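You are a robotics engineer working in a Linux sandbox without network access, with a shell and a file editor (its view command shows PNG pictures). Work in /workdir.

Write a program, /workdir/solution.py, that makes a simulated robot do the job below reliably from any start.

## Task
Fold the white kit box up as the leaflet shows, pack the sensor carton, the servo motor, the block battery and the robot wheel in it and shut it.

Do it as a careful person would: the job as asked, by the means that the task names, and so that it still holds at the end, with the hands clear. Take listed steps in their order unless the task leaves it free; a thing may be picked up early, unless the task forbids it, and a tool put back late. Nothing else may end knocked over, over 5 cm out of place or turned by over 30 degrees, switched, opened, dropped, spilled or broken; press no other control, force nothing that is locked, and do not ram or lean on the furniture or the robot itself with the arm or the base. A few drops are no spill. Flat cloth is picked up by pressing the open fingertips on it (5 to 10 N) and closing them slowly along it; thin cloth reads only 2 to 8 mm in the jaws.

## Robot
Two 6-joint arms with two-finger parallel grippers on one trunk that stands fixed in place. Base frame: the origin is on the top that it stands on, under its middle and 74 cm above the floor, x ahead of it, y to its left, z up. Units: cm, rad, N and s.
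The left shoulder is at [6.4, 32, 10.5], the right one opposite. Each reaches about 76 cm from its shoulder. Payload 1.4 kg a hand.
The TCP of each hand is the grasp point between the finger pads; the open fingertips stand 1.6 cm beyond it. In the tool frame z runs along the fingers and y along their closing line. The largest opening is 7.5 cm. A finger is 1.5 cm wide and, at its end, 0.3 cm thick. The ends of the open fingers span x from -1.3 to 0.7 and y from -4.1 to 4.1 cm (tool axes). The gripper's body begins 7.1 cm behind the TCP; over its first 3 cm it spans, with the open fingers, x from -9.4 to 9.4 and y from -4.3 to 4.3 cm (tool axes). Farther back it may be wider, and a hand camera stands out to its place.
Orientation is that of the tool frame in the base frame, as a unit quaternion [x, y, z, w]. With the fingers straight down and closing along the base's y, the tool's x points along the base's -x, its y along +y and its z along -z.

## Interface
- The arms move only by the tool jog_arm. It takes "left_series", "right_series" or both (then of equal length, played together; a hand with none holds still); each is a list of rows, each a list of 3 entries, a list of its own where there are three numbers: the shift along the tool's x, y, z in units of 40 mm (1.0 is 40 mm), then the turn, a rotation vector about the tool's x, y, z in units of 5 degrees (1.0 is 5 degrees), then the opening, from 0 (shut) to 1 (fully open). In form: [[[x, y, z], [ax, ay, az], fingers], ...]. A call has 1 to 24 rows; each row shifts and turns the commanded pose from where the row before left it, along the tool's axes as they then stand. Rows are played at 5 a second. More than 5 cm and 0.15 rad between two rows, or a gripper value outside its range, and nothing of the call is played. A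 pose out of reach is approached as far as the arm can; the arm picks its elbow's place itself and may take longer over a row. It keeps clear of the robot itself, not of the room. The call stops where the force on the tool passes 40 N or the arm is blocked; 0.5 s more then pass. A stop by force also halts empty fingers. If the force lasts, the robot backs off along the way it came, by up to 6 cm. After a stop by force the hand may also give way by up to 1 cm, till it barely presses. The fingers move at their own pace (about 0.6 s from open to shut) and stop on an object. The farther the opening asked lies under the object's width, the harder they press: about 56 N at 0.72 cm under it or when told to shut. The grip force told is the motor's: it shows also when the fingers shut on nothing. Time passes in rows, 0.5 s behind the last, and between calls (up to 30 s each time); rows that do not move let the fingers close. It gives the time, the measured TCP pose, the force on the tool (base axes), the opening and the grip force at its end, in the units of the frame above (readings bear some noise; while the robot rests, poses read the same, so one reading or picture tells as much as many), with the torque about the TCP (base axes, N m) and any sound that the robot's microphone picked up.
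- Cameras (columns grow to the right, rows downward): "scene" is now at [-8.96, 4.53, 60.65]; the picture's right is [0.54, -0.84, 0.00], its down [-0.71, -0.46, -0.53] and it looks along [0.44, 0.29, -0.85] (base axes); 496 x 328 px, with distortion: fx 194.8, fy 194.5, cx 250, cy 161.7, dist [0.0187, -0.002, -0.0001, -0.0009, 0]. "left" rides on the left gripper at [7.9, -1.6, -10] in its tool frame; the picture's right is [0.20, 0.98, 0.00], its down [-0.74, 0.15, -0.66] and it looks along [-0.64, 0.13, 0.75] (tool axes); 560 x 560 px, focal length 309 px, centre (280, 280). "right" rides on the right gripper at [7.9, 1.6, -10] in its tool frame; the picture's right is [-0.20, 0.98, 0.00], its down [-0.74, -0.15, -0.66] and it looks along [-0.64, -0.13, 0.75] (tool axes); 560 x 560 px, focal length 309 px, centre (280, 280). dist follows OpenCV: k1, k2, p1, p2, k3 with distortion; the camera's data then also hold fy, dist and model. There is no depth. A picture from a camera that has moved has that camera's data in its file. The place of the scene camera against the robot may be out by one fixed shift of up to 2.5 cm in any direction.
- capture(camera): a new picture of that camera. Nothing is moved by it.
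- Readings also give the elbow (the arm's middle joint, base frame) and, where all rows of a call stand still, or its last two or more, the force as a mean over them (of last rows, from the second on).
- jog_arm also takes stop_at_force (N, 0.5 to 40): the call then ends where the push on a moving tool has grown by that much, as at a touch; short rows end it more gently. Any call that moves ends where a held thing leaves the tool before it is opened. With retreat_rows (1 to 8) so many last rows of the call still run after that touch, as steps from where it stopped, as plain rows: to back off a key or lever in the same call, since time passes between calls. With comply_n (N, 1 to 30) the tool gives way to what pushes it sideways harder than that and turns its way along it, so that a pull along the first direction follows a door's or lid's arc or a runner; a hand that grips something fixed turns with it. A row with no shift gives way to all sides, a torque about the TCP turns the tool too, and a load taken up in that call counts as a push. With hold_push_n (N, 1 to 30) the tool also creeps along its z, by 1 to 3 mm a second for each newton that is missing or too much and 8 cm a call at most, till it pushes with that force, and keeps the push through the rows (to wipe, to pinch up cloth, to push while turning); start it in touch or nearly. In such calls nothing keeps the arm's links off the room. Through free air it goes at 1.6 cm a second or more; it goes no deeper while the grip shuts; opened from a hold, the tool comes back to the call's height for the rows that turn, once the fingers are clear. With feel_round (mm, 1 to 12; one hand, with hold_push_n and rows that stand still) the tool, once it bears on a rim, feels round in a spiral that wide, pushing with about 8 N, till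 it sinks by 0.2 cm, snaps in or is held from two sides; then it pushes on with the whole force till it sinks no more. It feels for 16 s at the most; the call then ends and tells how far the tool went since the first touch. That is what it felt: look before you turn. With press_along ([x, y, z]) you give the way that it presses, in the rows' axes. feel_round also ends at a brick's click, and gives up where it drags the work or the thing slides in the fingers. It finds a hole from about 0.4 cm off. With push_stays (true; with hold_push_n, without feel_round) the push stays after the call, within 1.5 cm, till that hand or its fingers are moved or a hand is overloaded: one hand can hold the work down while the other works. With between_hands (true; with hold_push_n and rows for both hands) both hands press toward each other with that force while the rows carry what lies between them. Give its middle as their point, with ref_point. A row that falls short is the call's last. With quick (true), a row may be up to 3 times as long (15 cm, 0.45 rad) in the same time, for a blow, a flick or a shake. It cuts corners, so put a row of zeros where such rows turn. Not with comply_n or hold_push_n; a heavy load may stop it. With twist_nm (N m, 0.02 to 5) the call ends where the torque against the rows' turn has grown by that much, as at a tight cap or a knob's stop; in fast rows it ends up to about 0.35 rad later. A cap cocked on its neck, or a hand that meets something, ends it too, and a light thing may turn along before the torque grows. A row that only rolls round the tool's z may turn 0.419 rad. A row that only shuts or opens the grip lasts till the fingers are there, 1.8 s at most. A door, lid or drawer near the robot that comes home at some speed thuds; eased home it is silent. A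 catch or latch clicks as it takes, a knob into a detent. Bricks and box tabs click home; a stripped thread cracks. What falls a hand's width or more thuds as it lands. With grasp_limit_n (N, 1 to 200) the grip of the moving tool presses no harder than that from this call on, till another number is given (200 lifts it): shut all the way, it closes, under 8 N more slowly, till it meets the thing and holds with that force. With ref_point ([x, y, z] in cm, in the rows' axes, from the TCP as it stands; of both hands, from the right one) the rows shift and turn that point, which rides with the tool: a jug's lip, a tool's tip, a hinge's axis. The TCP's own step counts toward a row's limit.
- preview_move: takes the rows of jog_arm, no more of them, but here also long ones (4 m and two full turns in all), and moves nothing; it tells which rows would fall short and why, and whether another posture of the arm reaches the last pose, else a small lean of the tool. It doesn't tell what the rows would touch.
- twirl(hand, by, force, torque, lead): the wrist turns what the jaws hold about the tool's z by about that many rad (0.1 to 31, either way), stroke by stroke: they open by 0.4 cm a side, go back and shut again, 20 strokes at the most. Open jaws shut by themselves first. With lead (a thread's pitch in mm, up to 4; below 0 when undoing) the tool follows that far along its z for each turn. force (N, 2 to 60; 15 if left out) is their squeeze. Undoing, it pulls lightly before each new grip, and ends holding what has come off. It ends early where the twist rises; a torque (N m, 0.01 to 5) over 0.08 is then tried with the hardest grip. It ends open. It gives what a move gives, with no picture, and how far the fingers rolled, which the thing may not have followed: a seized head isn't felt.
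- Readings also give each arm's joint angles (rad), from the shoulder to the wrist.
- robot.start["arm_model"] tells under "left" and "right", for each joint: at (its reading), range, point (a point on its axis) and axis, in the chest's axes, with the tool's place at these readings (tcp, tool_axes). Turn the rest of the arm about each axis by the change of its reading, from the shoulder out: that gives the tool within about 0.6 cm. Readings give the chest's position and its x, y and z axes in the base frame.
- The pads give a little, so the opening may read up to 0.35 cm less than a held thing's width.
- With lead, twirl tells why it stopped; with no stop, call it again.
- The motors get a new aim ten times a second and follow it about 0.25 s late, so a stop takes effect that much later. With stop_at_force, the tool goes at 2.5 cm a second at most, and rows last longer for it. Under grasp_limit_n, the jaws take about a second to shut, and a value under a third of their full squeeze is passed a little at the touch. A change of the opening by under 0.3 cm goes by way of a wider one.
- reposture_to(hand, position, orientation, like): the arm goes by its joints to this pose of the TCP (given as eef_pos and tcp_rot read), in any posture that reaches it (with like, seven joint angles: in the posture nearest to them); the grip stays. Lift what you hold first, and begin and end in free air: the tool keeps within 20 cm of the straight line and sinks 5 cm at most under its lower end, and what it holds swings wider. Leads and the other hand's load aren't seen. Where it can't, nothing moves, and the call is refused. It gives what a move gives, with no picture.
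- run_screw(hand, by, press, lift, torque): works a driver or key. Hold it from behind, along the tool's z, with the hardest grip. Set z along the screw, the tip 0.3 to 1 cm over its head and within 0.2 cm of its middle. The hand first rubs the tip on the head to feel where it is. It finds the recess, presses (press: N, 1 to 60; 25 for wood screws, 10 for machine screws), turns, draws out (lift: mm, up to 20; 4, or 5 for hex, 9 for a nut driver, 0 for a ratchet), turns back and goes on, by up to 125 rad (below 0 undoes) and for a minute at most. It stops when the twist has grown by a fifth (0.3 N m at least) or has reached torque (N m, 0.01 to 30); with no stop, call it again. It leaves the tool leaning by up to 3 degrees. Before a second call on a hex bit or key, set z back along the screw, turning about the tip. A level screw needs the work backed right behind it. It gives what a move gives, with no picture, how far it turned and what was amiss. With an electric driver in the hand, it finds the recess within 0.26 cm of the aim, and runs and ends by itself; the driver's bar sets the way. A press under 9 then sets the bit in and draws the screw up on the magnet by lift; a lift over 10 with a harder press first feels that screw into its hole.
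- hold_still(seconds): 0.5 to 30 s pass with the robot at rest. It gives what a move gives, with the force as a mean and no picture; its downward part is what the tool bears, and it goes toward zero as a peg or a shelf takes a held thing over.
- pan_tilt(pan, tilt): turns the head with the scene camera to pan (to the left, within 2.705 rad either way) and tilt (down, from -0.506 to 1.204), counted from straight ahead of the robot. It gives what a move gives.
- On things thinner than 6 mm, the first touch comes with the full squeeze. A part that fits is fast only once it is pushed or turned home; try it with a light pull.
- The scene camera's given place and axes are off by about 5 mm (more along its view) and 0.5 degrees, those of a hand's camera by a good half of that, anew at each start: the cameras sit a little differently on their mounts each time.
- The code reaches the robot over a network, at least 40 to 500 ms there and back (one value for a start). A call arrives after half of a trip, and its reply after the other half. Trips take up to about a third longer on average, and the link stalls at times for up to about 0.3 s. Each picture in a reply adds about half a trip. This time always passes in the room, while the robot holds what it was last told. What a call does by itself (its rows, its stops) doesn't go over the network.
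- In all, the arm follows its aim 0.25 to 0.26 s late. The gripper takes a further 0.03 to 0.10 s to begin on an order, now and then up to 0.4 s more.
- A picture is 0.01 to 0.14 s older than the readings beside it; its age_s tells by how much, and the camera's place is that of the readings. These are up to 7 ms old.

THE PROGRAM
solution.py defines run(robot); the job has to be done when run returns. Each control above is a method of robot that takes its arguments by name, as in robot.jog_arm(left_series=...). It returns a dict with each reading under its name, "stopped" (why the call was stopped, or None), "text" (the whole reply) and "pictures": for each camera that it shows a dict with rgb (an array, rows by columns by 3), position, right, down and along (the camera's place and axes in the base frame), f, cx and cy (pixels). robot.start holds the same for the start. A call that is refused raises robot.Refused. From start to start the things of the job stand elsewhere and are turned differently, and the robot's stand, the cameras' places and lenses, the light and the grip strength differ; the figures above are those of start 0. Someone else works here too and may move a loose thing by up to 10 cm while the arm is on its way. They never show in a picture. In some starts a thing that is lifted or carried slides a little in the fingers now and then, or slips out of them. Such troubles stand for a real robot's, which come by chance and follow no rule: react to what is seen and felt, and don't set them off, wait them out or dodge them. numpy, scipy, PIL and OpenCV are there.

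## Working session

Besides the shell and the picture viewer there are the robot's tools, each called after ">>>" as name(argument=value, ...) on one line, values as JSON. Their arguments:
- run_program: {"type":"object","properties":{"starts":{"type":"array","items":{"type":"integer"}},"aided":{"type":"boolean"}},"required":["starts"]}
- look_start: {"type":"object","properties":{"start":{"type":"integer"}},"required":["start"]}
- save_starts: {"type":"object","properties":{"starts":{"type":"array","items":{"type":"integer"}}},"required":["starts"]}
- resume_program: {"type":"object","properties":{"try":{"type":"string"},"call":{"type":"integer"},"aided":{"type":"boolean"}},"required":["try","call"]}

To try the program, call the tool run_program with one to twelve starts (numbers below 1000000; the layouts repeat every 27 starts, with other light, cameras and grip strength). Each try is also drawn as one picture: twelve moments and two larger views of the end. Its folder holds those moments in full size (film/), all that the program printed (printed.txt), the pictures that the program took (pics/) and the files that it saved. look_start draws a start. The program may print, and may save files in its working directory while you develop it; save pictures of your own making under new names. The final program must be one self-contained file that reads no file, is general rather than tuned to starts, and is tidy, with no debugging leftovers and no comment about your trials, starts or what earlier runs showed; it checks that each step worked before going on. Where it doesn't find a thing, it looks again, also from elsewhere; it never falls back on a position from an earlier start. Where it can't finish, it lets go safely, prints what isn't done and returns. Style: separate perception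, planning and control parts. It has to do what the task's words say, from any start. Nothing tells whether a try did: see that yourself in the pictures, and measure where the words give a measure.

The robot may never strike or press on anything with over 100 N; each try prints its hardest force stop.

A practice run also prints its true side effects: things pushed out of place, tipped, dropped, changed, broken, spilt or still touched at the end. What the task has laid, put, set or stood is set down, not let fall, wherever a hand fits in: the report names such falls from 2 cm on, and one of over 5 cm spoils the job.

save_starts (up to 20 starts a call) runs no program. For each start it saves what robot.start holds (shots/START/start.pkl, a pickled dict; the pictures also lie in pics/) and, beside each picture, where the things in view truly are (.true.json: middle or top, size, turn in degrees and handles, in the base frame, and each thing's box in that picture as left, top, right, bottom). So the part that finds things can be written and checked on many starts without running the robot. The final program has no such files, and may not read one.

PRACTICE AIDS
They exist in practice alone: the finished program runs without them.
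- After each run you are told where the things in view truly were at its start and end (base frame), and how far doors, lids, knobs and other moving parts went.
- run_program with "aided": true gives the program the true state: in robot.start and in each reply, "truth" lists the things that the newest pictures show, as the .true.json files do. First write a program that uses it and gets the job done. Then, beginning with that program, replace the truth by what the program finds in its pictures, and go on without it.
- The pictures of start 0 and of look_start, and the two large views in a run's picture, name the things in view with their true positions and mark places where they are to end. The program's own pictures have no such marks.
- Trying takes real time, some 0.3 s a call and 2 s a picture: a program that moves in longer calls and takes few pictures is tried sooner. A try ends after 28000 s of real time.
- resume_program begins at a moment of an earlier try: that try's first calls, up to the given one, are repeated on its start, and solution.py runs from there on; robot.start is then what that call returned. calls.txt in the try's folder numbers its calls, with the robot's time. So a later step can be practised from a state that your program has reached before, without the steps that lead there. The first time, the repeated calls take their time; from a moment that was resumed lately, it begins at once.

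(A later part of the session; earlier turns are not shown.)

```bash
cd /workdir; cat src/c_plan.py src/c_zplanner.py
```

```text
# ======================================================================================================
# Planning
# ======================================================================================================

class Stop:
    """One stop of a hand's path: a point of the tool, its place, the tool's axes and the opening.

    With a force, the arm is aimed so far beyond the place that the point presses with that force.
    """

    def __init__(self, place, axes, opening, point=None, force=(0, 0, 0)):
        self.place, self.axes, self.opening = np.array(place, float), axes, opening
        self.point = fingertip(0, 0) if point is None else point
        self.force = np.array(force, float)

    @property
    def tcp(self):
        return self.place - self.axes @ self.point

    def but(self, **changes):
        return Stop(**{**vars(self), **changes})

    def shifted(self, by):
        return self.but(place=self.place + by)

    def backed(self, by):
        return self.but(place=self.place - by * self.axes[:, 2], force=np.zeros(3))

    def seen_from(self, origin, heading):
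        return self.but(place=origin + heading @ self.place, axes=heading @ self.axes, force=heading @ self.force)


def between(a, b, step=1.0, twist=0.1):
    """Stops along the straight way from a to b, without a."""
    start, w = a.tcp + a.axes @ b.point, to_rotvec(b.axes @ a.axes.T)
    n = int(np.ceil(max(np.linalg.norm(b.place - start) / step, np.linalg.norm(w) / twist,
                        abs(b.opening - a.opening) / 2.5, np.linalg.norm(b.force - a.force) / 5, 1)))
    return [Stop(start + t * (b.place - start), from_rotvec(t * w) @ a.axes, a.opening + t * (b.opening - a.opening),
                 b.point, a.force + t * (b.force - a.force)) for t in np.arange(1, n + 1) / n]


def through(stops, step=1.0, twist=0.1):
    return [stop for a, b in zip(stops, stops[1:]) for stop in between(a, b, step, twist)]


# Balls that fill a finger (from its inner face), the hand and its camera: x, y, z, radius.
FINGER_BALLS = np.array([(0.1, 0.1, 1.1, 0.5), (0, 0.2, -0.7, 0.6), (-1.8, 0.2, -0.8, 0.6),
                         (-0.2, 0.5, -2.8, 0.9), (-2.4, 0.5, -2.8, 0.9), (-4.6, 0.5, -3.1, 0.9)] +
                        [(x, 1.3, -5.7, 1.5) for x in (-8.1, -5.6, -3.1, -0.6)])
HAND_BALLS = np.array([(x, y, -8.4, 2.0) for x in (-7.5, -4.4, -1.2) for y in (-2.8, 2.8)] +
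                      [(-4.4, 0, -11.6, 3.8), (-4.4, 0, -16.6, 3.8), (0.5, 0, -12, 2), (4.2, 0.8, -12, 1.8), (8.3, 1.6, -10.7, 2.4)])
TIP_BALLS, BLADE_BALLS = 6, 12
MAST_RADIUS = 3.7


def arm_balls(hand, q, opening):
    """Centres and radii of balls that fill an arm; the fingertips come first."""
    points, axes, p, R = arm_chain(hand, q)
    fingers = np.repeat(FINGER_BALLS, 2, 0)
    balls = np.vstack([fingers, HAND_BALLS * [1, -SIDE[hand], 1, 1]])
    local = np.broadcast_to(balls[:, :3], (*np.shape(opening), len(balls), 3)).copy()
    local[..., :len(fingers), 1] = (fingers[:, 1] + np.asarray(opening)[..., None] / 2) * np.resize([1, -1], len(fingers))
    links = [points[4] + 7.2 * SIDE[hand] * axes[4], (points[3] + points[4]) / 2]
    links += [points[3] + t * (points[2] - points[3]) for t in np.linspace(0, 1, 6)]
    links += [points[2] + t * (points[1] - points[2]) for t in np.linspace(0.2, 1, 5)]
    centres = np.concatenate([p[..., None, :] + local @ np.swapaxes(R, -1, -2), np.stack(links, -2)], -2)
    return centres, np.r_[balls[:, 3], 3.8, 4.4, 4.4, [3.8] * 10]


class Solid:
    """A convex body, given by its faces."""

    def __init__(self, corners):
        self.faces = np.unique(ConvexHull(corners).equations.round(4), axis=0)

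    def distance(self, points):
        beyond = points @ self.faces[:, :3].T + self.faces[:, 3]
        return np.maximum(beyond.max(-1), 0.8 * np.linalg.norm(np.maximum(beyond, 0), axis=-1) - 1e3 * (beyond.max(-1) < 0))


def panel_distance(points, placed, names):
    """How far points of the box frame lie from the nearest of these panels."""
    nearest = np.full(points.shape[:-1], np.inf)
    for name in names:
        panel, (R, t) = PANELS[name], placed[name]
        local = (points - t) @ R
        beside = (local[..., :2] @ panel.normals.T - (panel.outline * panel.normals).sum(1)).max(-1)
        nearest = np.minimum(nearest, np.hypot(np.maximum(beside, 0), local[..., 2] - CARD / 2) - CARD / 2)
    return nearest


class Room:
    """What the arms have to keep clear of."""

    def __init__(self, estimate):
        self.estimate, self.solids, self.table = estimate, {}, None

    def on_table(self, points, margin):
        return np.ones(len(points), bool) if self.table is None else self.table(points, margin)

    def fixed_clearance(self, hand, centres, radii, skip=0):
        """Room toward the table, the mast, the arm's own shoulder and the things that stand about."""
        own = len(radii) - 11
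        gaps = [(centres[..., skip:, 2] - radii[skip:]).min(-1),
                (np.linalg.norm(centres[..., :2], axis=-1) - MAST_RADIUS - radii).min(-1),
                (np.linalg.norm(centres[..., :own, None, :] - centres[..., None, -4:, :], axis=-1) - radii[:own, None] - [4, 4, 4.5, 5.5]).min((-1, -2)),
                (np.hypot(np.linalg.norm(centres[..., :own, :2] - shoulder(hand)[:2], axis=-1),
                          np.maximum(centres[..., :own, 2] - 8, 0)) - radii[:own] - 5.5).min(-1)]
        gaps += [(solid.distance(centres[..., skip:, :]) - radii[skip:]).min(-1) for solid in self.solids.values()]
        return np.min(gaps, 0)

    def box_clearance(self, centres, radii, angles, names=PANELS):
        local = (centres - self.estimate.origin) @ self.estimate.heading
        placed = fold(angles)
        top = max((PANELS[name].outline @ placed[name][0][2, :2]).max() + placed[name][1][2] for name in PANELS) + CARD
        gaps = local[..., 2] - top - radii
        near = gaps < 3
        gaps[near] = panel_distance(local[near], placed, names) - np.broadcast_to(radii, near.shape)[near]
        return gaps.min(-1)

    @staticmethod
    def mutual_clearance(a, b):
        squares = (a[0] ** 2).sum(-1)[..., :, None] + (b[0] ** 2).sum(-1)[..., None, :] - 2 * a[0] @ np.swapaxes(b[0], -1, -2)
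        return (np.sqrt(np.maximum(squares, 0)) - a[1][:, None] - b[1]).min((-1, -2))

    def clearance(self, hand, q, opening, other):
        balls = arm_balls(hand, q, opening)
        return np.min([self.fixed_clearance(hand, *balls), self.box_clearance(*balls, self.estimate.angles),
                       self.mutual_clearance(balls, other) - 0.5], 0)

    def route(self, hand, start, goal, opening, other, margin=2.0):
        """Joint angles by way of which an arm gets from start to goal through free air, or None."""
        rng, scale = np.random.default_rng(0), np.array([30, 30, 25, 20, 17, 10])
        ends = self.clearance(hand, np.array([start, goal]), opening, other)

        def free(a, b):
            q = np.linspace(a, b, int(np.linalg.norm((b - a) * scale) / 1.5) + 2)
            needed = np.minimum(margin, np.min([gap - 0.3 + 0.1 * np.linalg.norm((q - end) * scale, axis=1)
                                                for gap, end in zip(ends, (start, goal))], 0))
            return (self.clearance(hand, q, opening, other) >= needed).all()

        if free(start, goal):
            return [goal]
        for count, spread in ((120, 0.3), (400, 0.6)):
            q = start + rng.uniform(-0.1, 1.1, (count, 1)) * (goal - start) + rng.normal(0, spread, (count, 6)) - [0, 0.15, 0.15, 0, 0, 0]
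            lifted = [inverse(hand, p + way * d, R)[0] for p, R in (forward(hand, start), forward(hand, goal))
                      for way in (Z, -R[:, 2]) for d in (3, 7)]
            q = np.clip(np.vstack([lifted, q]), JOINT_MIN + 0.06, JOINT_MAX - 0.06)
            q = np.vstack([start, goal, q[self.clearance(hand, q, opening, other) > margin]])
            lengths = np.linalg.norm((q[:, None] - q) * scale, axis=-1) + 3
            checked = set()
            for _ in range(250):
                cost, before = dijkstra(lengths ** 1.1, indices=0, return_predecessors=True)
                if np.isinf(cost[1]):
                    break
                path = [1]
                while path[-1]:
                    path.append(before[path[-1]])
                for a, b in zip(path, path[1:]):
                    if (a, b) not in checked and not free(q[a], q[b]):
                        lengths[a, b] = lengths[b, a] = 0
                        break
                    checked.add((a, b))
                else:
                    return [q[i] for i in path[-2::-1]]
        return None


class Planner:
    """Chooses the hand and the way to do a fold, and where the other hand holds the box down meanwhile."""

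    ENOUGH = 1.5
    HOLD_SPOTS = {'bottom': itertools.product((-4, 0, 4), (-5, 0, 5)),
                  'front wall': itertools.product((9,), (-6, -3, 0, 3, 6)),
                  'inner wall': itertools.product((14,), (-6, 0, 6)),
                  'back wall': itertools.product((-9,), (-6, -3, 0, 3, 6)),
                  'lid': itertools.product((-13.5, -17.5, -21.5), (-6, 0, 6))}
    HOLD_SPOTS = {name: np.array([(u, v, CARD) for u, v in spots]) for name, spots in HOLD_SPOTS.items()}
    HOLD_LEANS = [0 * X] + [size * level(way) for size in (15, 30, 42) for way in range(0, 360, 30)]

    def __init__(self, estimate, room):
        self.estimate, self.room = estimate, room
        self.hold_axes = np.array([hanging(level(yaw), lean) for lean in self.HOLD_LEANS for yaw in range(0, 360, 45)])

    def judge(self, hand, tcp, axes, opening, force, states, skip):
        """For tool poses in the box frame: how safely the arm takes them, and the balls that it then fills."""
        heading = self.estimate.heading
        q, margin = inverse(hand, self.estimate.origin + tcp @ heading.T, heading @ axes)
        points, joint_axes, p, _ = arm_chain(hand, q)
        torques = np.stack([(np.cross(a, p - c) * (force @ heading.T)).sum(-1) for c, a in zip(points, joint_axes)], -1)
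        aim = q + torques / 100 / JOINT_STIFFNESS
        safety = 10 * np.minimum(margin, np.minimum(aim - JOINT_MIN, JOINT_MAX - aim).min(-1))
        centres, radii = arm_balls(hand, q, opening)
        ok = safety > 0
        gaps = [safety[ok], self.room.fixed_clearance(hand, centres[ok], radii, BLADE_BALLS)]
        gaps += [self.room.box_clearance(centres[ok][:, skip:], radii[skip:], angles) + 0.8 for angles in states]
        safety[ok] = np.min(gaps, 0)
        return safety, np.stack([centres, arm_balls(hand, aim, opening)[0]]), radii

    def ways(self, shape, options, states, hands=HANDS):
        """The options with which a hand can follow shape(*option), best first: worth, hand, option, balls."""
        paths = [[stop for leg in shape(*option) for stop in leg[:-1:3] + leg[-1:]] for _, option in options]
        stops, ends = [stop for path in paths for stop in path], np.cumsum([len(path) for path in paths])
        poses = [np.array([getattr(stop, key) for stop in stops]) for key in ('tcp', 'axes', 'opening', 'force')]
        found = []
        for hand in hands:
            safety, centres, radii = self.judge(hand, *poses, states, BLADE_BALLS)
            for (cost, option), a, b in zip(options, np.r_[0, ends], ends):
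                if safety[a:b].min() > 0.3:
                    found.append((min(safety[a:b].min(), self.ENOUGH) - cost, hand, option, (np.vstack(centres[:, a:b:2]), radii)))
        return sorted(found, key=lambda way: -way[0])

    def holds(self, hand, panels, states, near):
        """All ways for a hand to press on these flat panels: worth, stops and balls."""
        spots = np.vstack([self.HOLD_SPOTS[name] for name in panels])
        spots = spots[self.room.on_table(self.estimate.origin + spots @ self.estimate.heading.T, 1.5)]
        turned = [name for name in PANELS if any(abs(placement(name, angles)[0][2, 2] - 1) > 0.01 for angles in states)]
        places, axes = np.repeat(spots, len(self.hold_axes), 0), np.tile(self.hold_axes, (len(spots), 1, 1))
        safety, centres, radii = self.judge(hand, places - axes @ fingertip(0, 0), axes, np.zeros(len(axes)),
                                            np.tile(-HOLD_FORCE * Z, (len(axes), 1)), states[:1], BLADE_BALLS)
        ok, centres = np.flatnonzero(safety > 0.3), centres[0]
        gaps = [self.room.box_clearance(centres[ok], radii, angles, turned) for angles in states]
        safety = np.min([safety[ok], centres[ok, TIP_BALLS:BLADE_BALLS, 2].min(1) - 0.7] + gaps, 0)
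        cost = 0.8 * (1 + axes[ok, 2, 2]) + 0.015 * np.linalg.norm(places[ok] - near, axis=1)
        ok, worth = ok[safety > 0.3], (np.minimum(safety, self.ENOUGH) - cost)[safety > 0.3]
        return worth, places[ok], axes[ok], (centres[ok], radii)

    def with_holder(self, ways, panels, states, near, holding):
        """The best of these ways together with a place for the other hand; `holding` tells where hands press now."""
        best, holds = (-np.inf, None), {}
        for rank, (worth, hand, option, (centres, radii)) in enumerate(ways):
            holder = OTHER[hand]
            if holder not in holds:
                holds[holder] = self.holds(holder, panels, states, near)
            value, places, axes, (held, _) = holds[holder]
            if not len(value) or worth + self.ENOUGH + 0.5 < best[0] or sum(way[1] == hand for way in ways[:rank]) > 25:
                continue
            if holder in holding:
                value = value + 0.5 * (np.abs(places - holding[holder].place).sum(1) + np.abs(axes - holding[holder].axes).sum((1, 2)) < 1e-6)
            swept = centres[:, BLADE_BALLS:-4].reshape(-1, 3), np.tile(radii[BLADE_BALLS:-4], len(centres))
            gap = self.room.mutual_clearance((held[:, BLADE_BALLS:-4], radii[BLADE_BALLS:-4]), swept) - 1.0
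            value = np.where(gap > 0, value + np.minimum(gap / 1.5 - self.ENOUGH, 0), -np.inf)
            i = value.argmax()
            if worth + value[i] > best[0]:
                best = worth + value[i], (hand, option, Stop(places[i], axes[i], 0.0, force=-HOLD_FORCE * Z))
        return best


HOLD_FORCE = 16
```

```bash
cd /workdir; cat src/d_control.py src/e_job.py
```

```text
# ======================================================================================================
# Control
# ======================================================================================================

class Blocked(Exception):
    pass


class Arms:
    """Drives both arms to true poses, making up for the give and the friction of their joints."""

    def __init__(self, robot, estimate):
        self.robot, self.estimate, self.reading, self.sounds = robot, estimate, robot.start, []
        self.aim = {hand: self.joints(hand) for hand in HANDS}
        self.goal = dict(self.aim)
        self.lead = {hand: np.zeros(6) for hand in HANDS}
        self.opening = {hand: min(self.width(hand), FULL_OPENING) for hand in HANDS}
        self.grip_limit = {hand: 200 for hand in HANDS}

    def read_pose(self, hand):
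        return np.array(self.reading[hand + '_eef_pos']), Rotation.from_quat(self.reading[hand + '_tcp_rot']).as_matrix()

    def joints(self, hand):
        return inverse(hand, *self.read_pose(hand))[0]

    def width(self, hand):
        return float(self.reading[hand + '_gripper_width'])

    def pose(self, hand):
        return self.estimate.true_pose(hand, self.joints(hand))

    def push(self, hand, at):
        """The force that the hand exerts at a place, give or take the joints' friction."""
        J = jacobian(hand, self.joints(hand), at)[:3] / 100
        weights = 1 / (JOINT_LAG * JOINT_STIFFNESS)
        torques = (self.aim[hand] - self.joints(hand)) * JOINT_STIFFNESS
        return np.linalg.lstsq(J.T * weights[:, None], torques * weights, rcond=None)[0]

    def aims_for(self, hand, stops):
        aims = []
        for stop in stops:
            q = self.estimate.joints_for(hand, stop.tcp, stop.axes)
            self.lead[hand] = np.clip(self.lead[hand] + 3 * (q - self.goal[hand]), -JOINT_LAG, JOINT_LAG)
            self.goal[hand] = q
            load = jacobian(hand, q, stop.place)[:3].T @ stop.force / 100
            aims.append((q + self.lead[hand] + load / JOINT_STIFFNESS, stop.opening))
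        return aims

    def follow(self, paths, grip_limit=None):
        """Plays a path of stops, five a second, for one hand or for both together."""
        self.play({hand: self.aims_for(hand, stops) for hand, stops in paths.items()}, grip_limit)

    def travel(self, hand, waypoints, opening):
        """Goes through free air by way of these joint angles."""
        self.lead[hand] = np.clip(3 * (waypoints[-1] - ([self.goal[hand]] + waypoints)[-2]), -JOINT_LAG, JOINT_LAG)
        self.goal[hand] = waypoints[-1]
        self.play({hand: [(q, opening) for q in waypoints[:-1] + [waypoints[-1] + self.lead[hand]]]})

    def settle(self, hand, tolerance=0.12):
        """Works off what the joints' friction has left between the hand and its last stop."""
        for _ in range(3):
            error = self.goal[hand] - self.joints(hand)
            each = jacobian(hand, self.goal[hand], forward(hand, self.goal[hand])[0])[:3] * error
            if np.linalg.norm(each.sum(1)) < tolerance:
                return
            pulling = self.aim[hand] - self.joints(hand)
            lead = np.where(pulling * error > 0, np.clip(pulling, -1.5 * JOINT_LAG, 1.5 * JOINT_LAG), 0)
            lead = np.sign(error) * np.maximum(abs(lead), JOINT_LAG)
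            self.lead[hand] = np.where(np.linalg.norm(each, axis=0) > tolerance / 3, lead, self.aim[hand] - self.goal[hand])
            self.play({hand: [(self.goal[hand] + self.lead[hand], self.opening[hand])]})

    def rows_for(self, hand, aims):
        poses = [forward(hand, q) for q in [self.aim[hand]] + [q for q, _ in aims]]
        return [[((b - a) @ R / 4).tolist(), (to_rotvec(R.T @ S) / np.radians(5)).tolist(), float(np.clip(opening / FULL_OPENING, 0, 1))]
                for (a, R), (b, S), (_, opening) in zip(poses, poses[1:], aims)]

    def play(self, aims, grip_limit=None):
        count = max(map(len, aims.values()))
        last, fine = dict(self.aim), {hand: [] for hand in aims}
        for i in range(count):
            step = {hand: path[min(i, len(path) - 1)] for hand, path in aims.items()}
            n = max(rows_needed(hand, last[hand], q) for hand, (q, _) in step.items())
            for hand, (q, opening) in step.items():
                fine[hand] += [(last[hand] + (q - last[hand]) * (k + 1) / n, opening) for k in range(n)]
                last[hand] = q
        for i in range(0, max(map(len, fine.values())), 24):
            part = {hand: path[i:i + 24] for hand, path in fine.items()}
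            options = {hand + '_series': self.rows_for(hand, path) for hand, path in part.items()}
            if grip_limit is not None:
                options['grasp_limit_n'] = grip_limit
            self.reading = self.robot.jog_arm(**options)
            self.sounds += [str(value) for key, value in self.reading.items() if 'sound' in key]
            trouble = None
            for hand, path in part.items():
                self.aim[hand], self.opening[hand] = path[-1]
                short = [key for key in self.reading if key.startswith(hand) and 'out of reach' in key]
                if self.reading['stopped'] or short:
                    self.aim[hand] = self.goal[hand] = self.joints(hand)
                    trouble = self.reading['stopped'] or short[0]
            if trouble:
                raise Blocked(trouble)

    def wait(self, seconds):
        self.reading = self.robot.hold_still(seconds=seconds)


def rows_needed(hand, a, b):
    for n in itertools.count(1):
        p, R = forward(hand, np.linspace(a, b, n + 1))
        cosines = (np.einsum('nij,nij->n', R[1:], R[:-1]) - 1) / 2
        if np.linalg.norm(np.diff(p, axis=0), axis=1).max() < 4.5 and cosines.min() > np.cos(0.145):
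            return n


# ======================================================================================================
# The job
# ======================================================================================================

class Failed(Exception):
    pass


CAMERA_PLACE = {hand: np.array([7.9, -1.6 * s, -10]) for hand, s in SIDE.items()}
CAMERA_AXES = {hand: Rotation.from_matrix(np.array([[0.2 * s, 0.98, 0], [-0.74, 0.15 * s, -0.66], [-0.64, 0.13 * s, 0.75]]).T).as_matrix()
               for hand, s in SIDE.items()}
PARKED = np.array([-0.1, -0.1, 1.6, 1.2, 1.57, 0])


class Job:
    def __init__(self, robot):
        self.robot, self.estimate = robot, Estimate()
        self.arms, self.room = Arms(robot, self.estimate), Room(self.estimate)
        self.planner = Planner(self.estimate, self.room)
        self.holding = {}

    @property
    def angles(self):
        return self.estimate.angles

    def note(self, tag, hand=None):
        pass

    # --- looking ---

    def balls(self, hand):
        return arm_balls(hand, self.arms.joints(hand), self.arms.width(hand))

    def look(self, hand):
        view, q = View(self.robot.capture(camera=hand)['pictures'][hand]), self.arms.joints(hand)
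        self.estimate.correct(view, hand, q)
        hide_own_hand(view, *self.arms.pose(hand), self.arms.width(hand))
        view.hide_balls(*self.balls(OTHER[hand]))
        self.view = view
        return self.estimate.fit_box(view, hand, q)

    # --- moving ---

    def on_box(self, stops):
        return [stop.seen_from(self.estimate.origin, self.estimate.heading) for stop in stops]

    def here(self, hand):
        p, R = self.estimate.true_pose(hand, self.arms.goal[hand])
        heading = self.estimate.heading
        return Stop((p - self.estimate.origin) @ heading, heading.T @ R, self.arms.opening[hand], np.zeros(3))

    def follow(self, hand, stops, grip_limit=None):
        self.arms.follow({hand: self.on_box(stops)}, grip_limit)

    def glide(self, hand, stops, step=1.5):
        self.follow(hand, through([self.here(hand)] + stops, step))

    def go_to(self, hand, q, opening):
        self.let_go(hand)
        for _ in range(2):
            way = self.room.route(hand, self.arms.goal[hand], q, max(opening, self.arms.width(hand)), self.balls(OTHER[hand]))
            if way is not None:
                return self.arms.travel(hand, way, opening)
            if OTHER[hand] in self.holding or q is PARKED:
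                break
            self.park(OTHER[hand])
        raise Blocked(f'no free way for the {hand} arm')

    def fly(self, hand, stop):
        stop, = self.on_box([stop])
        self.go_to(hand, self.estimate.joints_for(hand, stop.tcp, stop.axes), stop.opening)

    def park(self, hand):
        if np.abs(PARKED - self.arms.goal[hand]).max() > 0.01:
            self.go_to(hand, PARKED, self.arms.opening[hand])

    def hold(self, hand, stop):
        now = self.holding.get(hand)
        if now is None or not np.allclose(now.tcp, stop.tcp) or not np.allclose(now.axes, stop.axes):
            self.let_go(OTHER[hand])
            self.park(OTHER[hand])
            self.fly(hand, from_above(stop, 6))
            self.glide(hand, [stop.but(force=np.zeros(3)).shifted(0.7 * Z), stop.but(force=np.zeros(3)), stop])
            self.holding[hand] = stop

    def let_go(self, hand):
        stop = self.holding.pop(hand, None)
        if stop is not None:
            self.follow(hand, through([stop, stop.but(force=np.zeros(3)), from_above(stop, 6)], 2))

    def begin(self, shape, options, states, hold_on=None, near=None):
        """Picks a hand and an option for a fold, sets the other hand, and brings the first one to the card."""
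        ways = self.planner.ways(shape, options, states)
        if hold_on is None:
            if not ways:
                raise Failed('no hand reaches it')
            worth, hand, option = ways[0][:3]
            self.let_go(hand)
            self.park(OTHER[hand])
        else:
            worth, choice = self.planner.with_holder(ways, hold_on, states, near, self.holding)
            if choice is None:
                raise Failed('the two hands do not reach it together')
            hand, option, hold = choice
            self.hold(OTHER[hand], hold)
        self.choice = worth, hand, option
        self.fly(hand, shape(*option)[0][0])
        self.look(hand)
        self.glide(hand, shape(*option)[0])
        self.arms.settle(hand)
        self.note('ready', hand)
        return hand, shape(*option)[1:]

    # --- folding ---

    def lift_edge(self, name, crease, out, length, inset):
        def shape(finger, sway):
            return Pinch(crease, out, length, inset, finger, sway).path(self.angles[name], 35)

        options = [(abs(sway) / 30, (finger, sway)) for finger in (1, -1) for sway in (0, -10, 10, -20, 20)]
        hand, (down, touch, lift, leave) = self.begin(shape, options, [self.angles])
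        self.follow(hand, down)
        self.note('down', hand)
        self.follow(hand, touch, 18)
        self.note('touch', hand)
        self.follow(hand, lift, 12)
        self.note('lifted', hand)
        self.follow(hand, leave, 200)
        self.estimate.box_may_have_moved(0.3, 0.01)
        self.estimate.expect(name, 12, 8)
        self.look(hand)
        self.note('left', hand)

    def sweep(self, name, shape, options, most, rest, hold_on):
        states = [{**self.angles, name: angle} for angle in np.linspace(self.angles[name], most, 4)]
        R, t = placement(name, self.angles)
        hand, (arc, leave) = self.begin(shape, options, states, hold_on, R @ [*PANELS[name].outline.mean(0), 0] + t)
        self.follow(hand, arc)
        self.note('bent', hand)
        if name in getattr(self, 'LONG', ()):
            self.arms.wait(15); self.note('held', hand)
        self.follow(hand, leave)
        self.estimate.box_may_have_moved(0.2, 0.01)
        self.estimate.expect(name, rest, 12)
        self.look(hand)
        self.note('left', hand)

    def raise_side(self, s):
        options = [(abs(out - 25) / 40 + abs(across) / 80 + (blades % 180 > 0) / 10, (level(blades) * [1, s, 0], lean))
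                   for blades in range(0, 181, 45) for out in (5, 15, 28) for across in (-30, -15, 0, 15, 30)
                   for lean in leans([out], [across], s * Y)]
        self.sweep(('side', s), lambda *option: side_path(self.angles, s, *option), options, 145, 78,
                   ('bottom', 'front wall', 'inner wall', 'back wall', 'lid'))

    def turn_ear(self, name):
        options = [(np.linalg.norm(lean) / 50 + abs(blades) / 200, (blades, lean))
                   for blades in range(-30, 181, 30) for lean in leans((-16, 0, 16), (-16, 0, 16), X)]
        self.sweep(name, lambda *option: ear_path(self.angles, name, *option), options, 168, 88,
                   ('bottom', 'front wall', 'inner wall', 'back wall', 'lid'))
```

```bash
cd /workdir; cat src/b_track.py
```

```text
# ======================================================================================================
# Perception
# ======================================================================================================

class View:
    """A picture with its camera."""

    def __init__(self, picture):
        self.rgb = np.asarray(picture['rgb'])
        self.position = np.array(picture['position'], float)
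        self.axes = Rotation.from_matrix(np.column_stack([picture[k] for k in ('right', 'down', 'along')])).as_matrix()
        self.focal = np.array([picture['f'], picture.get('fy', picture['f'])])
        self.centre = np.array([picture['cx'], picture['cy']])
        self.radial = np.array(picture.get('dist', [0, 0]), float)[:2]
        self.size = np.array(self.rgb.shape[1::-1])
        self.hidden = np.zeros(self.rgb.shape[:2], np.uint8)

    def pixels(self, local):
        """Where points given in the camera's axes show."""
        xy = local[..., :2] / np.maximum(local[..., 2:], 0.5)
        r2 = np.minimum((xy ** 2).sum(-1, keepdims=True), 4)
        return xy * (1 + self.radial[0] * r2 + self.radial[1] * r2 ** 2) * self.focal + self.centre

    def project(self, points):
        return self.pixels((points - self.position) @ self.axes)

    def hide(self, points):
        """Marks the convex hull of these points as hidden by the robot."""
        if ((points - self.position) @ self.axes[:, 2]).min() > 0.5:
            hull = cv2.convexHull(np.clip(self.project(points), -5000, 5000).astype(np.int32))
            cv2.fillConvexPoly(self.hidden, hull, 1)
            cv2.polylines(self.hidden, [hull], True, 1, int(self.size[0] / 40))

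    def hide_balls(self, centres, radii):
        local = (centres - self.position) @ self.axes
        for pixel, (x, y, z), radius in zip(self.pixels(local), local, radii):
            if z > 1 and np.hypot(x, y) < 1.6 * z + radius:
                size = (radius + 0.7) * self.focal[0] * np.sqrt(x * x + y * y + z * z) / z ** 2
                cv2.circle(self.hidden, tuple(int(c) for c in pixel), int(size), 1, -1)

    def sees(self, pixels):
        inside = ((pixels > 3) & (pixels < self.size - 4)).all(-1)
        i = np.clip(pixels, 0, self.size - 1).astype(int)
        return inside & (self.hidden[i[..., 1], i[..., 0]] == 0)


def sample(image, pixels):
    return map_coordinates(image, [pixels[..., 1], pixels[..., 0]], order=1, mode='nearest')


def edge_samples(spacing=0.35):
    """Points along all cut edges of the flat blank: panel index, place, and outward direction."""
    rows = []
    for i, panel in enumerate(PANELS.values()):
        for a, b, normal in panel.cuts:
            n = int(np.linalg.norm(b - a) / spacing)
            rows += [(i, *(a + (b - a) * (k + 0.5) / n), CARD / 2, *normal, 0) for k in range(n)]
    rows = np.array(rows)
    return rows[:, 0].astype(int), rows[:, 1:4], rows[:, 4:]


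EDGE_PANEL, EDGE_POINT, EDGE_OUTWARD = edge_samples()


def covered(points, eye, placed):
    """Which points of the box frame lie behind a panel, seen from the eye."""
    result = np.zeros(len(points), bool)
    for name, (R, t) in placed.items():
        panel, start, end = PANELS[name], (eye - t) @ R, (points - t) @ R
        ray = end - start
        for height in (0, CARD):
            share = (height - start[2]) / np.where(abs(ray[:, 2]) < 1e-9, 1e-9, ray[:, 2])
            hit = start[:2] + share[:, None] * ray[:, :2]
            within = (hit @ panel.normals.T - (panel.outline * panel.normals).sum(1) < 0.05).all(1)
            result |= within & (share > 0) & ((1 - share) * np.linalg.norm(ray, axis=1) > 0.15) & \
                ((abs(end[:, 2] - CARD / 2) > CARD / 2 + 0.01) | (height == CARD * (start[2] > 0)))
    return result


class Edges:
    """The cut edges of the box as a camera at this pose in the box frame should show them."""

    def __init__(self, view, eye, axes, angles):
        placed = fold(angles)
        R = np.array([placed[name][0] for name in PANELS])[EDGE_PANEL]
        t = np.array([placed[name][1] for name in PANELS])[EDGE_PANEL]
        middle = np.einsum('nij,nj->ni', R, EDGE_POINT) + t
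        outward = np.einsum('nij,nj->ni', R, EDGE_OUTWARD)
        toward = unit(eye - middle)
        facing = (toward * R[:, :, 2]).sum(1)
        points = middle + R[:, :, 2] * np.sign(facing)[:, None] * CARD / 2
        local = (points - eye) @ axes
        pixels = view.pixels(local)
        along = unit(view.pixels(local + 0.05 * np.cross(R[:, :, 2], outward) @ axes) - pixels)
        normals = along @ [[0, 1], [-1, 0]]
        normals *= np.sign(((view.pixels(local + 0.05 * outward @ axes) - pixels) * normals).sum(1))[:, None]
        cut_shows = (toward * outward).sum(1) > 0.15
        keep = view.sees(pixels) & (local[:, 2] > 4) & ((abs(facing) > 0.12) | cut_shows) & ~covered(points, eye, placed)
        self.placed, self.view, self.axes = placed, view, axes
        self.panel, self.points, self.local = EDGE_PANEL[keep], points[keep], local[keep]
        self.pixels, self.normals = pixels[keep], normals[keep]
        self.darkens = (cut_shows | ((R[:, 2, 2] > 0.95) & (middle[:, 2] < 1)))[keep]

    def shift(self, motion):
        """How the edges move in the picture as their points move like this in the box frame."""
        return (self.view.pixels(self.local + 1e-3 * motion @ self.axes) - self.pixels) / 1e-3

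    def shifts(self, eye, hinges):
        """Picture motion for a shift and a turn of the camera and for each of these hinges."""
        motions = [-np.broadcast_to(a, self.points.shape) for a in (X, Y, Z)]
        motions += [np.cross(self.points - eye, a) for a in (X, Y, Z)]
        for name in hinges:
            R, t = self.placed[name]
            moved = np.isin(self.panel, CARRIED[name])[:, None]
            motions.append(moved * np.cross(R @ PANELS[name].axis, self.points - R @ PANELS[name].pivot - t) * np.pi / 180)
        return np.stack([self.shift(m) for m in motions], -1)


def carried_by(name):
    return [list(PANELS).index(name)] + [i for k, p in PANELS.items() if p.parent == name for i in carried_by(k)]


CARRIED = {name: carried_by(name) for name in HINGES}


class EdgeFit:
    """Fits the camera's pose in the box frame and some hinge angles to the card's edges in a picture."""

    def __init__(self, view, eye, axes, angles, hinges, covariance):
        self.view, self.eye, self.axes, self.angles, self.hinges = view, eye, axes, angles, hinges
        self.prior, self.prior_weight = covariance, np.linalg.inv(covariance)
        self.image = np.log(view.rgb[..., 2].astype(np.float32) + 25)
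        self.sharp = cv2.GaussianBlur(self.image, (0, 0), 0.8)
        self.rng = np.random.default_rng(0)

    def state(self, x):
        angles = {**self.angles, **{name: self.angles.get(name, 0) + a for name, a in zip(self.hinges, x[6:])}}
        return self.eye + x[:3], from_rotvec(x[3:6]) @ self.axes, angles

    def edges(self, x):
        eye, axes, angles = self.state(x)
        edges = Edges(self.view, eye, axes, angles)
        return edges, edges.shifts(eye, self.hinges)

    def search(self, x, covariance, blur, count, keep):
        """The best few of many random guesses, judged on a blurred picture."""
        edges, shifts = self.edges(x)
        pick = self.rng.permutation(len(edges.pixels))[:160]
        soft = cv2.GaussianBlur(self.image, (0, 0), blur)
        slope = np.dstack([cv2.Sobel(soft, cv2.CV_32F, 1, 0), cv2.Sobel(soft, cv2.CV_32F, 0, 1)]) * blur / 8
        slope[self.view.hidden > 0] = 0
        slope[[0, -1]], slope[:, [0, -1]] = 0, 0
        steps = self.rng.standard_normal((count, len(x))) @ np.linalg.cholesky(covariance).T
        steps[0] = 0
        moved = edges.pixels[pick] + (steps @ shifts[pick].reshape(-1, len(x)).T).reshape(count, -1, 2)
        i = np.clip(moved + 0.5, 0, self.view.size - 1).astype(int)
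        fall = -(slope[i[..., 1], i[..., 0]] * edges.normals[pick]).sum(-1)
        score = np.tanh(np.where(edges.darkens[pick], fall, abs(fall) / 2) / 0.05).sum(1)
        score -= 0.3 * (((x + steps) @ self.prior_weight) * (x + steps)).sum(1)
        chosen = []
        for k in np.argsort(-score)[:200]:
            if len(chosen) < keep and all(np.linalg.norm(moved[k] - moved[j], axis=1).mean() > 2 * blur for j in chosen):
                chosen.append(k)
        return x + steps[chosen]

    def refine(self, x, reaches):
        """Draws each edge to the nearest step in the picture, in ever shorter reaches."""
        for reach in reaches:
            edges, shifts = self.edges(x)
            offsets = np.arange(-reach - 1, reach + 1.01, 0.5)
            values = sample(self.sharp, edges.pixels[:, None] + edges.normals[:, None] * offsets[:, None])
            fall = values[:, :-2] - values[:, 2:]
            fall = np.where(edges.darkens[:, None], fall, abs(fall))
            best = (np.minimum(fall, 0.12 + fall / 8) * np.exp(-0.5 * (offsets[1:-1] / reach) ** 2))[:, 1:-1].argmax(1) + 1
            before, peak, after = (fall[np.arange(len(best)), best + k] for k in (-1, 0, 1))
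            found = offsets[best + 1] + 0.25 * np.clip((after - before) / (2 * peak - before - after + 1e-6), -2, 2)
            strength = np.clip((peak - 0.015) / 0.03, 0, 1)
            J = np.einsum('ni,nik->nk', edges.normals, shifts)
            step = np.zeros(len(x))
            for _ in range(5):
                weight = strength / (1 + ((found - J @ step) / (0.3 * reach)) ** 2) / max(1.5, reach / 3) ** 2
                information = J.T @ (J * weight[:, None]) + self.prior_weight
                step = np.linalg.solve(information, J.T @ (weight * found) - self.prior_weight @ x)
            x = x + step
        matched = (abs(found - J @ step) < 1.0) & (strength > 0.5)
        return dict(x=x, covariance=np.linalg.inv(information), edges=edges, matched=matched,
                    score=matched.sum() - 0.5 * (~matched & edges.darkens).sum() - x @ self.prior_weight @ x)

    def solve(self):
        x = np.zeros(len(self.prior))
        edges, shifts = self.edges(x)
        if len(edges.pixels) < 20:
            return None
        spread = np.sqrt(np.einsum('nik,kl,nil->n', shifts, self.prior, shifts).mean())
        starts, covariance = [x], self.prior * 1.5
        for blur, count in ((6, 8000), (3, 3000)):
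            if spread > blur:
                starts = [y for start in starts for y in self.search(start, covariance, blur, count, 5 if len(starts) == 1 else 1)]
                J = shifts.reshape(-1, len(x))
                covariance = np.linalg.inv(self.prior_weight + 3 * J.T @ J / len(J) / (2 * blur) ** 2)
        fits = [self.refine(start, (8, 6, 4, 3, 2)) for start in starts if len(self.edges(start)[0].pixels) >= 20]
        return max(fits, key=lambda fit: fit['score'], default=None)


class Estimate:
    """A Kalman filter over the errors of both arms and the pose of the box on the table.

    Each arm has 18 errors: its joints' zeros, the seat of its hand and the seat of its base.
    """

    ARM_SPREAD = np.r_[[0.012] * 3, [0.04] * 3, [0.25] * 3, [0.02] * 3, [0.3] * 3, [0.01] * 3]
    PICTURE_SPREAD = np.r_[[0.07] * 3, [0.003] * 3]
    SLOT = {'left': slice(0, 18), 'right': slice(18, 36), 'box': slice(36, 39)}

    def __init__(self):
        self.x = np.zeros(39)
        self.covariance = np.diag(np.r_[self.ARM_SPREAD, self.ARM_SPREAD, 1, 1, 1] ** 2)
        self.camera_seat = {hand: np.zeros(3) for hand in HANDS}
        self.angles = {name: 0.0 for name in HINGES}
        self.angle_spread = {name: 0.0 for name in HINGES}

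    @property
    def origin(self):
        return np.array([*self.x[36:38], 0])

    @property
    def heading(self):
        return turn(Z, self.x[38])

    def place_box(self, pose, shift, twist):
        self.x[36:] = pose
        self.covariance[36:], self.covariance[:, 36:] = 0, 0
        self.box_may_have_moved(shift, twist)

    def box_may_have_moved(self, shift, twist):
        self.covariance[36:, 36:] += np.diag([shift, shift, twist]) ** 2

    def expect(self, name, angle, spread):
        self.angles[name], self.angle_spread[name] = angle, spread

    @staticmethod
    def sensitivity(hand, q, at):
        points, _, _, R = arm_chain(hand, q)
        seat = np.block([[R, -skew(at - points[-1]) @ R], [0 * R, R]])
        base = np.block([[np.eye(3), -skew(at - shoulder(hand) * [1, 1, 0])], [0 * R, np.eye(3)]])
        return np.hstack([jacobian(hand, q, at), seat, base])

    def true_pose(self, hand, q):
        """Where the TCP truly is when the joints read q."""
        x = self.x[self.SLOT[hand]]
        points, _, _, R = arm_chain(hand, q + x[:6])
        wrist, R, lean = points[-1] + R @ x[6:9], R @ from_rotvec(x[9:12]), from_rotvec(x[15:])
        foot = shoulder(hand) * [1, 1, 0]
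        return foot + x[12:15] + lean @ (wrist + R @ (WRIST_TO_TCP - self.camera_seat[hand]) - foot), lean @ R

    def joints_for(self, hand, p, R):
        """The joint readings at which the TCP truly has this pose."""
        x = self.x[self.SLOT[hand]]
        foot, lean = shoulder(hand) * [1, 1, 0], from_rotvec(x[15:])
        wrist = foot + (p - R @ (WRIST_TO_TCP - self.camera_seat[hand]) - foot - x[12:15]) @ lean
        R = lean.T @ R @ from_rotvec(x[9:12]).T
        return inverse(hand, wrist + R @ (WRIST_TO_TCP - x[6:9]), R)[0] - x[:6]

    def correct(self, view, hand, q):
        """Moves the camera of a hand's picture to where it truly is."""
        (p, R), (true_p, true_R) = forward(hand, q), self.true_pose(hand, q)
        view.position = true_p + true_R @ ((view.position - p) @ R + self.camera_seat[hand])
        view.axes = true_R @ R.T @ view.axes

    def observation(self, hand, q, position):
        """How the state moves a hand camera against the box, in the box's axes."""
        H = np.zeros((6, 39))
        H[:, self.SLOT[hand]] = self.sensitivity(hand, q, position)
        H[:2, 36:38], H[:3, 38], H[5, 38] = -np.eye(2), np.cross(position - self.origin, Z), -1
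        return np.kron(np.eye(2), self.heading.T) @ H

    def fit_box(self, view, hand, q):
        """Fits the box in a corrected picture and, if it matches, takes in what that tells."""
        H = self.observation(hand, q, view.position)
        hinges = [name for name in HINGES if self.angle_spread[name] > 0]
        prior = np.diag(np.r_[self.PICTURE_SPREAD, [self.angle_spread[name] for name in hinges]] ** 2)
        prior[:6, :6] += H @ self.covariance @ H.T
        fitter = EdgeFit(view, (view.position - self.origin) @ self.heading, self.heading.T @ view.axes,
                         self.angles, hinges, prior)
        fit = self.last_fit = fitter.solve()
        if fit is None or fit['matched'].sum() < 40 or fit['matched'][fit['edges'].darkens].mean() < 0.6:
            return False
        gain = self.covariance @ H.T @ np.linalg.inv(prior[:6, :6])
        self.x = self.x + gain @ fit['x'][:6]
        self.covariance = self.covariance - gain @ (prior - fit['covariance'])[:6, :6] @ gain.T
        self.angles = fitter.state(fit['x'])[2]
        for name, variance in zip(hinges, np.diag(fit['covariance'])[6:]):
            self.angle_spread[name] = max(np.sqrt(variance), 0.7)
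        return True


def hide_own_hand(view, p, R, opening):
    for finger in (1, -1):
        for a, b in zip(FINGER_SECTIONS, FINGER_SECTIONS[1:]):
            corners = [(x, finger * (opening / 2 + y), z) for z, back, thick in (a, b) for x in (FINGER_FRONT, back) for y in (0, thick)]
            view.hide(p + np.array(corners) @ R.T)
    view.hide(p + np.array(list(itertools.product((-9.4, 0.9), (-5.2, 5.2), (-6.3, -12)))) @ R.T)


# The ends of the open fingers as their outlines show them to the hand's camera, in the tool frame.
OUTLINED_TIPS = np.array([[0.56, -3.96, 1.55], [0.56, 3.96, 1.55]])


def fingertip_pixel(grey, near):
    """The end of the dark finger that points up the picture near this pixel, or None."""
    left, top = (near - [26, 26]).astype(int)
    window = cv2.resize(grey[top:top + 60, left:left + 52], None, fx=4, fy=4, interpolation=cv2.INTER_LINEAR)
    dark, bright = np.percentile(window, 6), np.median(window[:100])
    labels = cv2.connectedComponents((window < (dark + bright) / 2).astype(np.uint8))[1]
    rows, columns = np.nonzero(labels == np.bincount(labels[-1], minlength=2)[1:].argmax() + 1)
    if bright - dark < 35 or len(rows) < 1500 or not 20 < rows.min() < 190:
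        return None
    end = np.sort(rows)[20]
    return np.array([left + (columns[(rows > end + 6) & (rows < end + 24)].mean() + 0.5) / 4, top + (end + 0.5) / 4]) - 0.5


def camera_seat_error(grey, view, p, R):
    """How far the hand's camera sits from its stated place, in the tool's axes, judged by the open fingers."""
    tips = p + OUTLINED_TIPS @ R.T
    stated = view.project(tips)
    seen = [fingertip_pixel(grey, pixel) for pixel in stated]
    if any(pixel is None for pixel in seen):
        return None
    motions = [np.broadcast_to(-a, tips.shape) for a in R.T] + [np.cross(tips - view.position, view.axes[:, 2])]
    J = np.column_stack([(view.project(tips + 1e-3 * m) - stated).ravel() / 1e-3 for m in motions])
    weights = np.diag(1 / np.array([0.3, 0.3, 0.3, 0.006]) ** 2)
    return np.linalg.solve(J.T @ J / 0.25 + weights, J.T @ (np.array(seen) - stated).ravel() / 0.25)[:3]
```

View /workdir/start0/pics/000_scene.png

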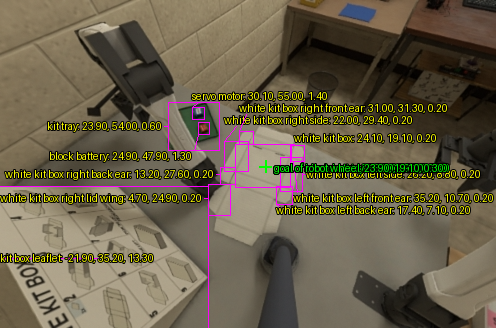

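```bash
cd /workdir; ./mk.sh exp/p3.py; python3 tools/resume.py 019 sides; head -3 runs/019_start6/calls.txt; tail -2 runs/019_start6/calls.txt; python3 -c "
import pickle
s=pickle.load(open('runs/019_start6/states.pkl','rb')); print({k:v[0] for k,v in s.items() if k!='looks'}, len(pickle.load(open('runs/019_start6/log.pkl','rb'))))"
```

```text
try 019_start6 call 68
1 1.4 s jog_arm
2 8.3 s jog_arm
3 8.4 s capture
119 341.3 s jog_arm
120 341.4 s capture
{'lifted': 19, 'sides': 42, 'fe+': 55, 'fe-': 69, 'be+': 82, 'be-': 94} 95
```

>>> resume_program(try="019_start6", call=68, aided=true)

```text
start 6: the program crashed; ended at 228 s after 26 calls; force stops 0; side effects: kit box is still touched; picture: runs/020_start6/film.png
truly, at the start (base frame, cm): white kit box middle [25.6, -11.7, 0.2], turned 101.0 degrees; sensor carton middle [29.9, 18.9, 1.3], turned -109.0 degrees; white kit box inside top [25.5, -11.7, 0.3], turned 101.0 degrees; servo motor middle [21.8, 22.3, 1.4], turned -118.0 degrees; block battery middle [25.2, 30.4, 1.3], turned -107.0 degrees; robot wheel middle [33.1, 27.1, 1.3], turned -113.0 degrees; white kit box left front ear middle [36.8, -20.2, 0.2], turned to -0.0 degrees (shut 90.0, open 0.0); kit tray middle [27.5, 24.6, 0.6], turned -113.0 degrees; white kit box left side middle [27.7, -22.0, 0.2], turned to -0.0 degrees (shut 90.0, open 0.0); white kit box front wall middle [34.5, -9.9, 0.2], turned to -0.0 degrees (shut 90.0, open 0.0); white kit box wall top middle [37.1, -9.4, 0.2], turned to -0.0 degrees (shut 90.0, open 0.0); white kit box inner wall middle [39.7, -8.9, 0.2], turned to 0.0 degrees (shut 90.0, open 0.0); white kit box left back ear middle [18.9, -23.8, 0.2], turned to 0.0 degrees (shut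 90.0, open 0.0); white kit box back wall middle [16.8, -13.5, 0.2], turned to -0.0 degrees (shut 90.0, open 0.0); white kit box right front ear middle [32.6, 0.4, 0.2], turned to -0.0 degrees (shut 90.0, open 0.0); white kit box left lid wing middle [10.1, -24.5, 0.2], turned to 0.0 degrees (shut 90.0, open 0.0)
truly, at the end (base frame, cm): white kit box middle [25.7, -11.6, 0.2], turned 101.0 degrees; sensor carton middle [29.9, 18.9, 1.3], turned -109.0 degrees; white kit box inside top [25.5, -11.7, 0.3], turned 101.0 degrees; servo motor middle [21.8, 22.3, 1.4], turned -118.0 degrees; block battery middle [25.2, 30.4, 1.3], turned -107.0 degrees; robot wheel middle [33.1, 27.1, 1.3], turned -113.0 degrees; white kit box back wall middle [16.9, -13.4, 0.2], turned to 0.1 degrees (shut 90.0, open 0.0); white kit box left back ear middle [18.6, -21.7, 2.5], turned to -1.0 degrees (shut 90.0, open 0.0); white kit box left side middle [27.4, -19.9, 2.5], turned to 83.6 degrees (shut 90.0, open 0.0); white kit box right back ear middle [15.1, -4.6, 2.3], turned to -0.8 degrees (shut 90.0, open 0.0); white kit box right side middle [23.9, -2.8, 2.4], turned to 69.4 degrees (shut 90.0, open 0.0); white kit box lid middle [8.5, -15.1, 0.2], turned to -0.1 degrees (shut 90.0, open 0.0); white kit box front wall middle [34.6, -9.8, 0.2], turned to 0.0 degrees (shut 90.0, open 0.0); white kit box left lid wing middle [10.1, -24.4, 0.2], turned to 0.0 degrees (shut 90.0, open 0.0); white kit box left front ear middle [36.4, -18.0, 2.5], turned to 0.8 degrees (shut 90.0, open 0.0); white kit box right lid wing middle [6.4, -5.9, 0.2], turned to 0.0 degrees (shut 90.0, open 0.0)
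truly, parts that move: white kit box left front ear turns from 90 (shut) to 0 (open) degrees: -0 at the start, -12.8 to 14.3 on the way, 0.8 at the end; white kit box left side turns from 90 (shut) to 0 (open) degrees: -0 at the start, -0 to 140.6 on the way, 83.6 at the end; white kit box front wall turns from 90 (shut) to 0 (open) degrees: -0 at the start, -2.5 to 0.2 on the way, 0 at the end; white kit box wall top turns from 90 (shut) to 0 (open) degrees: -0 at the start, -0.2 to 0.6 on the way, -0.2 at the end; white kit box inner wall turns from 90 (shut) to 0 (open) degrees: 0 at the start, 0 to 1.3 on the way, 0.8 at the end; white kit box left back ear turns from 90 (shut) to 0 (open) degrees: 0 at the start, -12.8 to 0.1 on the way, -1 at the end; white kit box back wall turns from 90 (shut) to 0 (open) degrees: -0 at the start, -0 to 0.8 on the way, 0.1 at the end; white kit box right front ear turns from 90 (shut) to 0 (open) degrees: -0 at the start, -4 to -0 on the way, -0.8 at the end
0 [  7.6 -10.1   3.4] F[-6.  3. -0.] w5.45 S-=103 box [25.6, -11.7, 0.2] 101.0 t0
step    t201 [  3.1 -10.5   2.6] F[-1.  1.  2.] w4.34 FW=0 S-=98 fe-=-1
shut    t204 [ 2.5 -8.5  2.7] F[-1.  1.  1.] w0.00 S-=91
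  look r True (80, 125) fe-92~1(1)
left    t206 [ 9.  -9.2  7. ] F[0. 1. 2.] w7.51 S-=84 fe-=1 box [25.7, -11.7, 0.2] 101.0 t0
  ! right hand out of reach, approached as far as the arm can row 8 (row 8: the arm would meet the robot's body; short by 1.4 cm and 0.052 rad)
Traceback (most recent call last):
  File "solution.py", line 1274, in run
    try: main(Dev(rec))
         ~~~~^^^^^^^^^^
  File "solution.py", line 1300, in main
    ear(d,('front ear',-1),0,True); ear(d,('front ear',1),5); ear(d,('back ear',1),0); ear(d,('back ear',-1),0)
                                    ~~~^^^^^^^^^^^^^^^^^^^^^
  File "solution.py", line 1291, in ear
    h,(arc,shut,leave)=d.begin(lambda *o:ear_path(d.angles,name,*o),options,states,('bottom','back wall','front wall'),np.array([6*(1 if name[0][0]=='f' else -1),8*name[1],0]))
                       ~~~~~~~^^^^^^^^^^^^^^^^^^^^^^^^^^^^^^^^^^^^^^^^^^^^^^^^^^^^^^^^^^^^^^^^^^^^^^^^^^^^^^^^^^^^^^^^^^^^^^^^^^^^^^^^^^^^^^^^^^^^^^^^^^^^^^^^^^^^^^^^^^^^^^^^^^
  File "solution.py", line 1121, in begin
    self.hold(OTHER[hand], hold)
    ~~~~~~~~~^^^^^^^^^^^^^^^^^^^
  File "solution.py", line 1099, in hold
    self.glide(hand, [stop.but(force=np.zeros(3)).shifted(0.7 * Z), stop.but(force=np.zeros(3)), stop])
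    ~~~~~~~~~~^^^^^^^^^^^^^^^^^^^^^^^^^^^^^^^^^^^^^^^^^^^^^^^^^^^^^^^^^^^^^^^^^^^^^^^^^^^^^^^^^^^^^^^^^
  File "solution.py", line 1072, in glide
    self.follow(hand, through([self.here(hand)] + stops, step))
    ~~~~~~~~~~~^^^^^^^^^^^^^^^^^^^^^^^^^^^^^^^^^^^^^^^^^^^^^^^^
  File "solution.py", line 1069, in follow
    self.arms.follow({hand: self.on_box(stops)}, grip_limit)
    ~~~~~~~~~~~~~~~~^^^^^^^^^^^^^^^^^^^^^^^^^^^^^^^^^^^^^^^^
  File "solution.py", line 953, in follow
    self.play({hand: self.aims_for(hand, stops) for hand, stops in paths.items()}, grip_limit)
    ~~~~~~~~~^^^^^^^^^^^^^^^^^^^^^^^^^^^^^^^^^^^^^^^^^^^^^^^^^^^^^^^^^^^^^^^^^^^^^^^^^^^^^^^^^
  File "solution.py", line 1003, in play
    raise Blocked(trouble)
<run_path>.Blocked: right hand out of reach, approached as far as the arm can
```

```bash
cd /workdir; T=40 ./last.sh | head -18; ls runs/020_start6/pics runs/020_start6/film; tail -28 runs/020_start6/calls.txt | tr '\n' ';'
```

```text
21:06:22
runs/020_start6
step    t196 [ 10.4 -10.3   3.3] F[-5.  5.  1.] w7.46 S-=105 box [25.7, -11.7, 0.2] 102.0 t1
step    t198 [ 10.1 -10.3   3.4] F[-7.  5.  1.] w7.46 
step    t199 [  9.1 -10.2   3.5] F[-7.  4.  0.] w6.70  box [25.7, -11.7, 0.2] 101.0 t1
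step    t200 [  7.6 -10.1   3.4] F[-6.  3. -0.] w5.45 S-=103 box [25.6, -11.7, 0.2] 101.0 t0
step    t201 [  3.1 -10.5   2.6] F[-1.  1.  2.] w4.34 FW=0 S-=98 fe-=-1
shut    t204 [ 2.5 -8.5  2.7] F[-1.  1.  1.] w0.00 S-=91
left    t206 [ 9.  -9.2  7. ] F[0. 1. 2.] w7.51 S-=84 fe-=1 box [25.7, -11.7, 0.2] 101.0 t0
  ! right hand out of reach, approached as far as the arm can row 8 (row 8: the arm would meet the robot's body; short by 1.4 cm and 0.052 rad)
Traceback (most recent call last):
  File "solution.py", line 1274, in run
    try: main(Dev(rec))
         ~~~~^^^^^^^^^^
runs/020_start6/film:
00_50s.png
01_64s.png
02_70s.png
03_82s.png
04_107s.png
05_120s.png
06_135s.png
07_151s.png
08_167s.png
09_186s.png
10_197s.png
11_228s.png

runs/020_start6/pics:
090_right.json
090_right.png
098_right.json
098_right.png
115_right.json
115_right.png
67 168.6 s jog_arm;68 168.7 s capture;69 176.3 s jog_arm;70 178.3 s jog_arm;71 183.4 s jog_arm;72 185.8 s jog_arm;73 187.3 s jog_arm;74 187.4 s capture;75 189.2 s jog_arm;76 189.9 s jog_arm;77 190.7 s jog_arm;78 191.5 s jog_arm;79 192.5 s jog_arm;80 193.4 s jog_arm;81 194.4 s jog_arm;82 195.5 s jog_arm;83 196.5 s jog_arm;84 197.5 s jog_arm;85 199.0 s jog_arm;86 199.9 s jog_arm;87 200.9 s jog_arm;88 204.3 s jog_arm;89 206.5 s jog_arm;90 206.6 s capture;91 219.2 s jog_arm;92 224.2 s jog_arm;93 225.6 s jog_arm;94 227.8 s jog_arm;
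```

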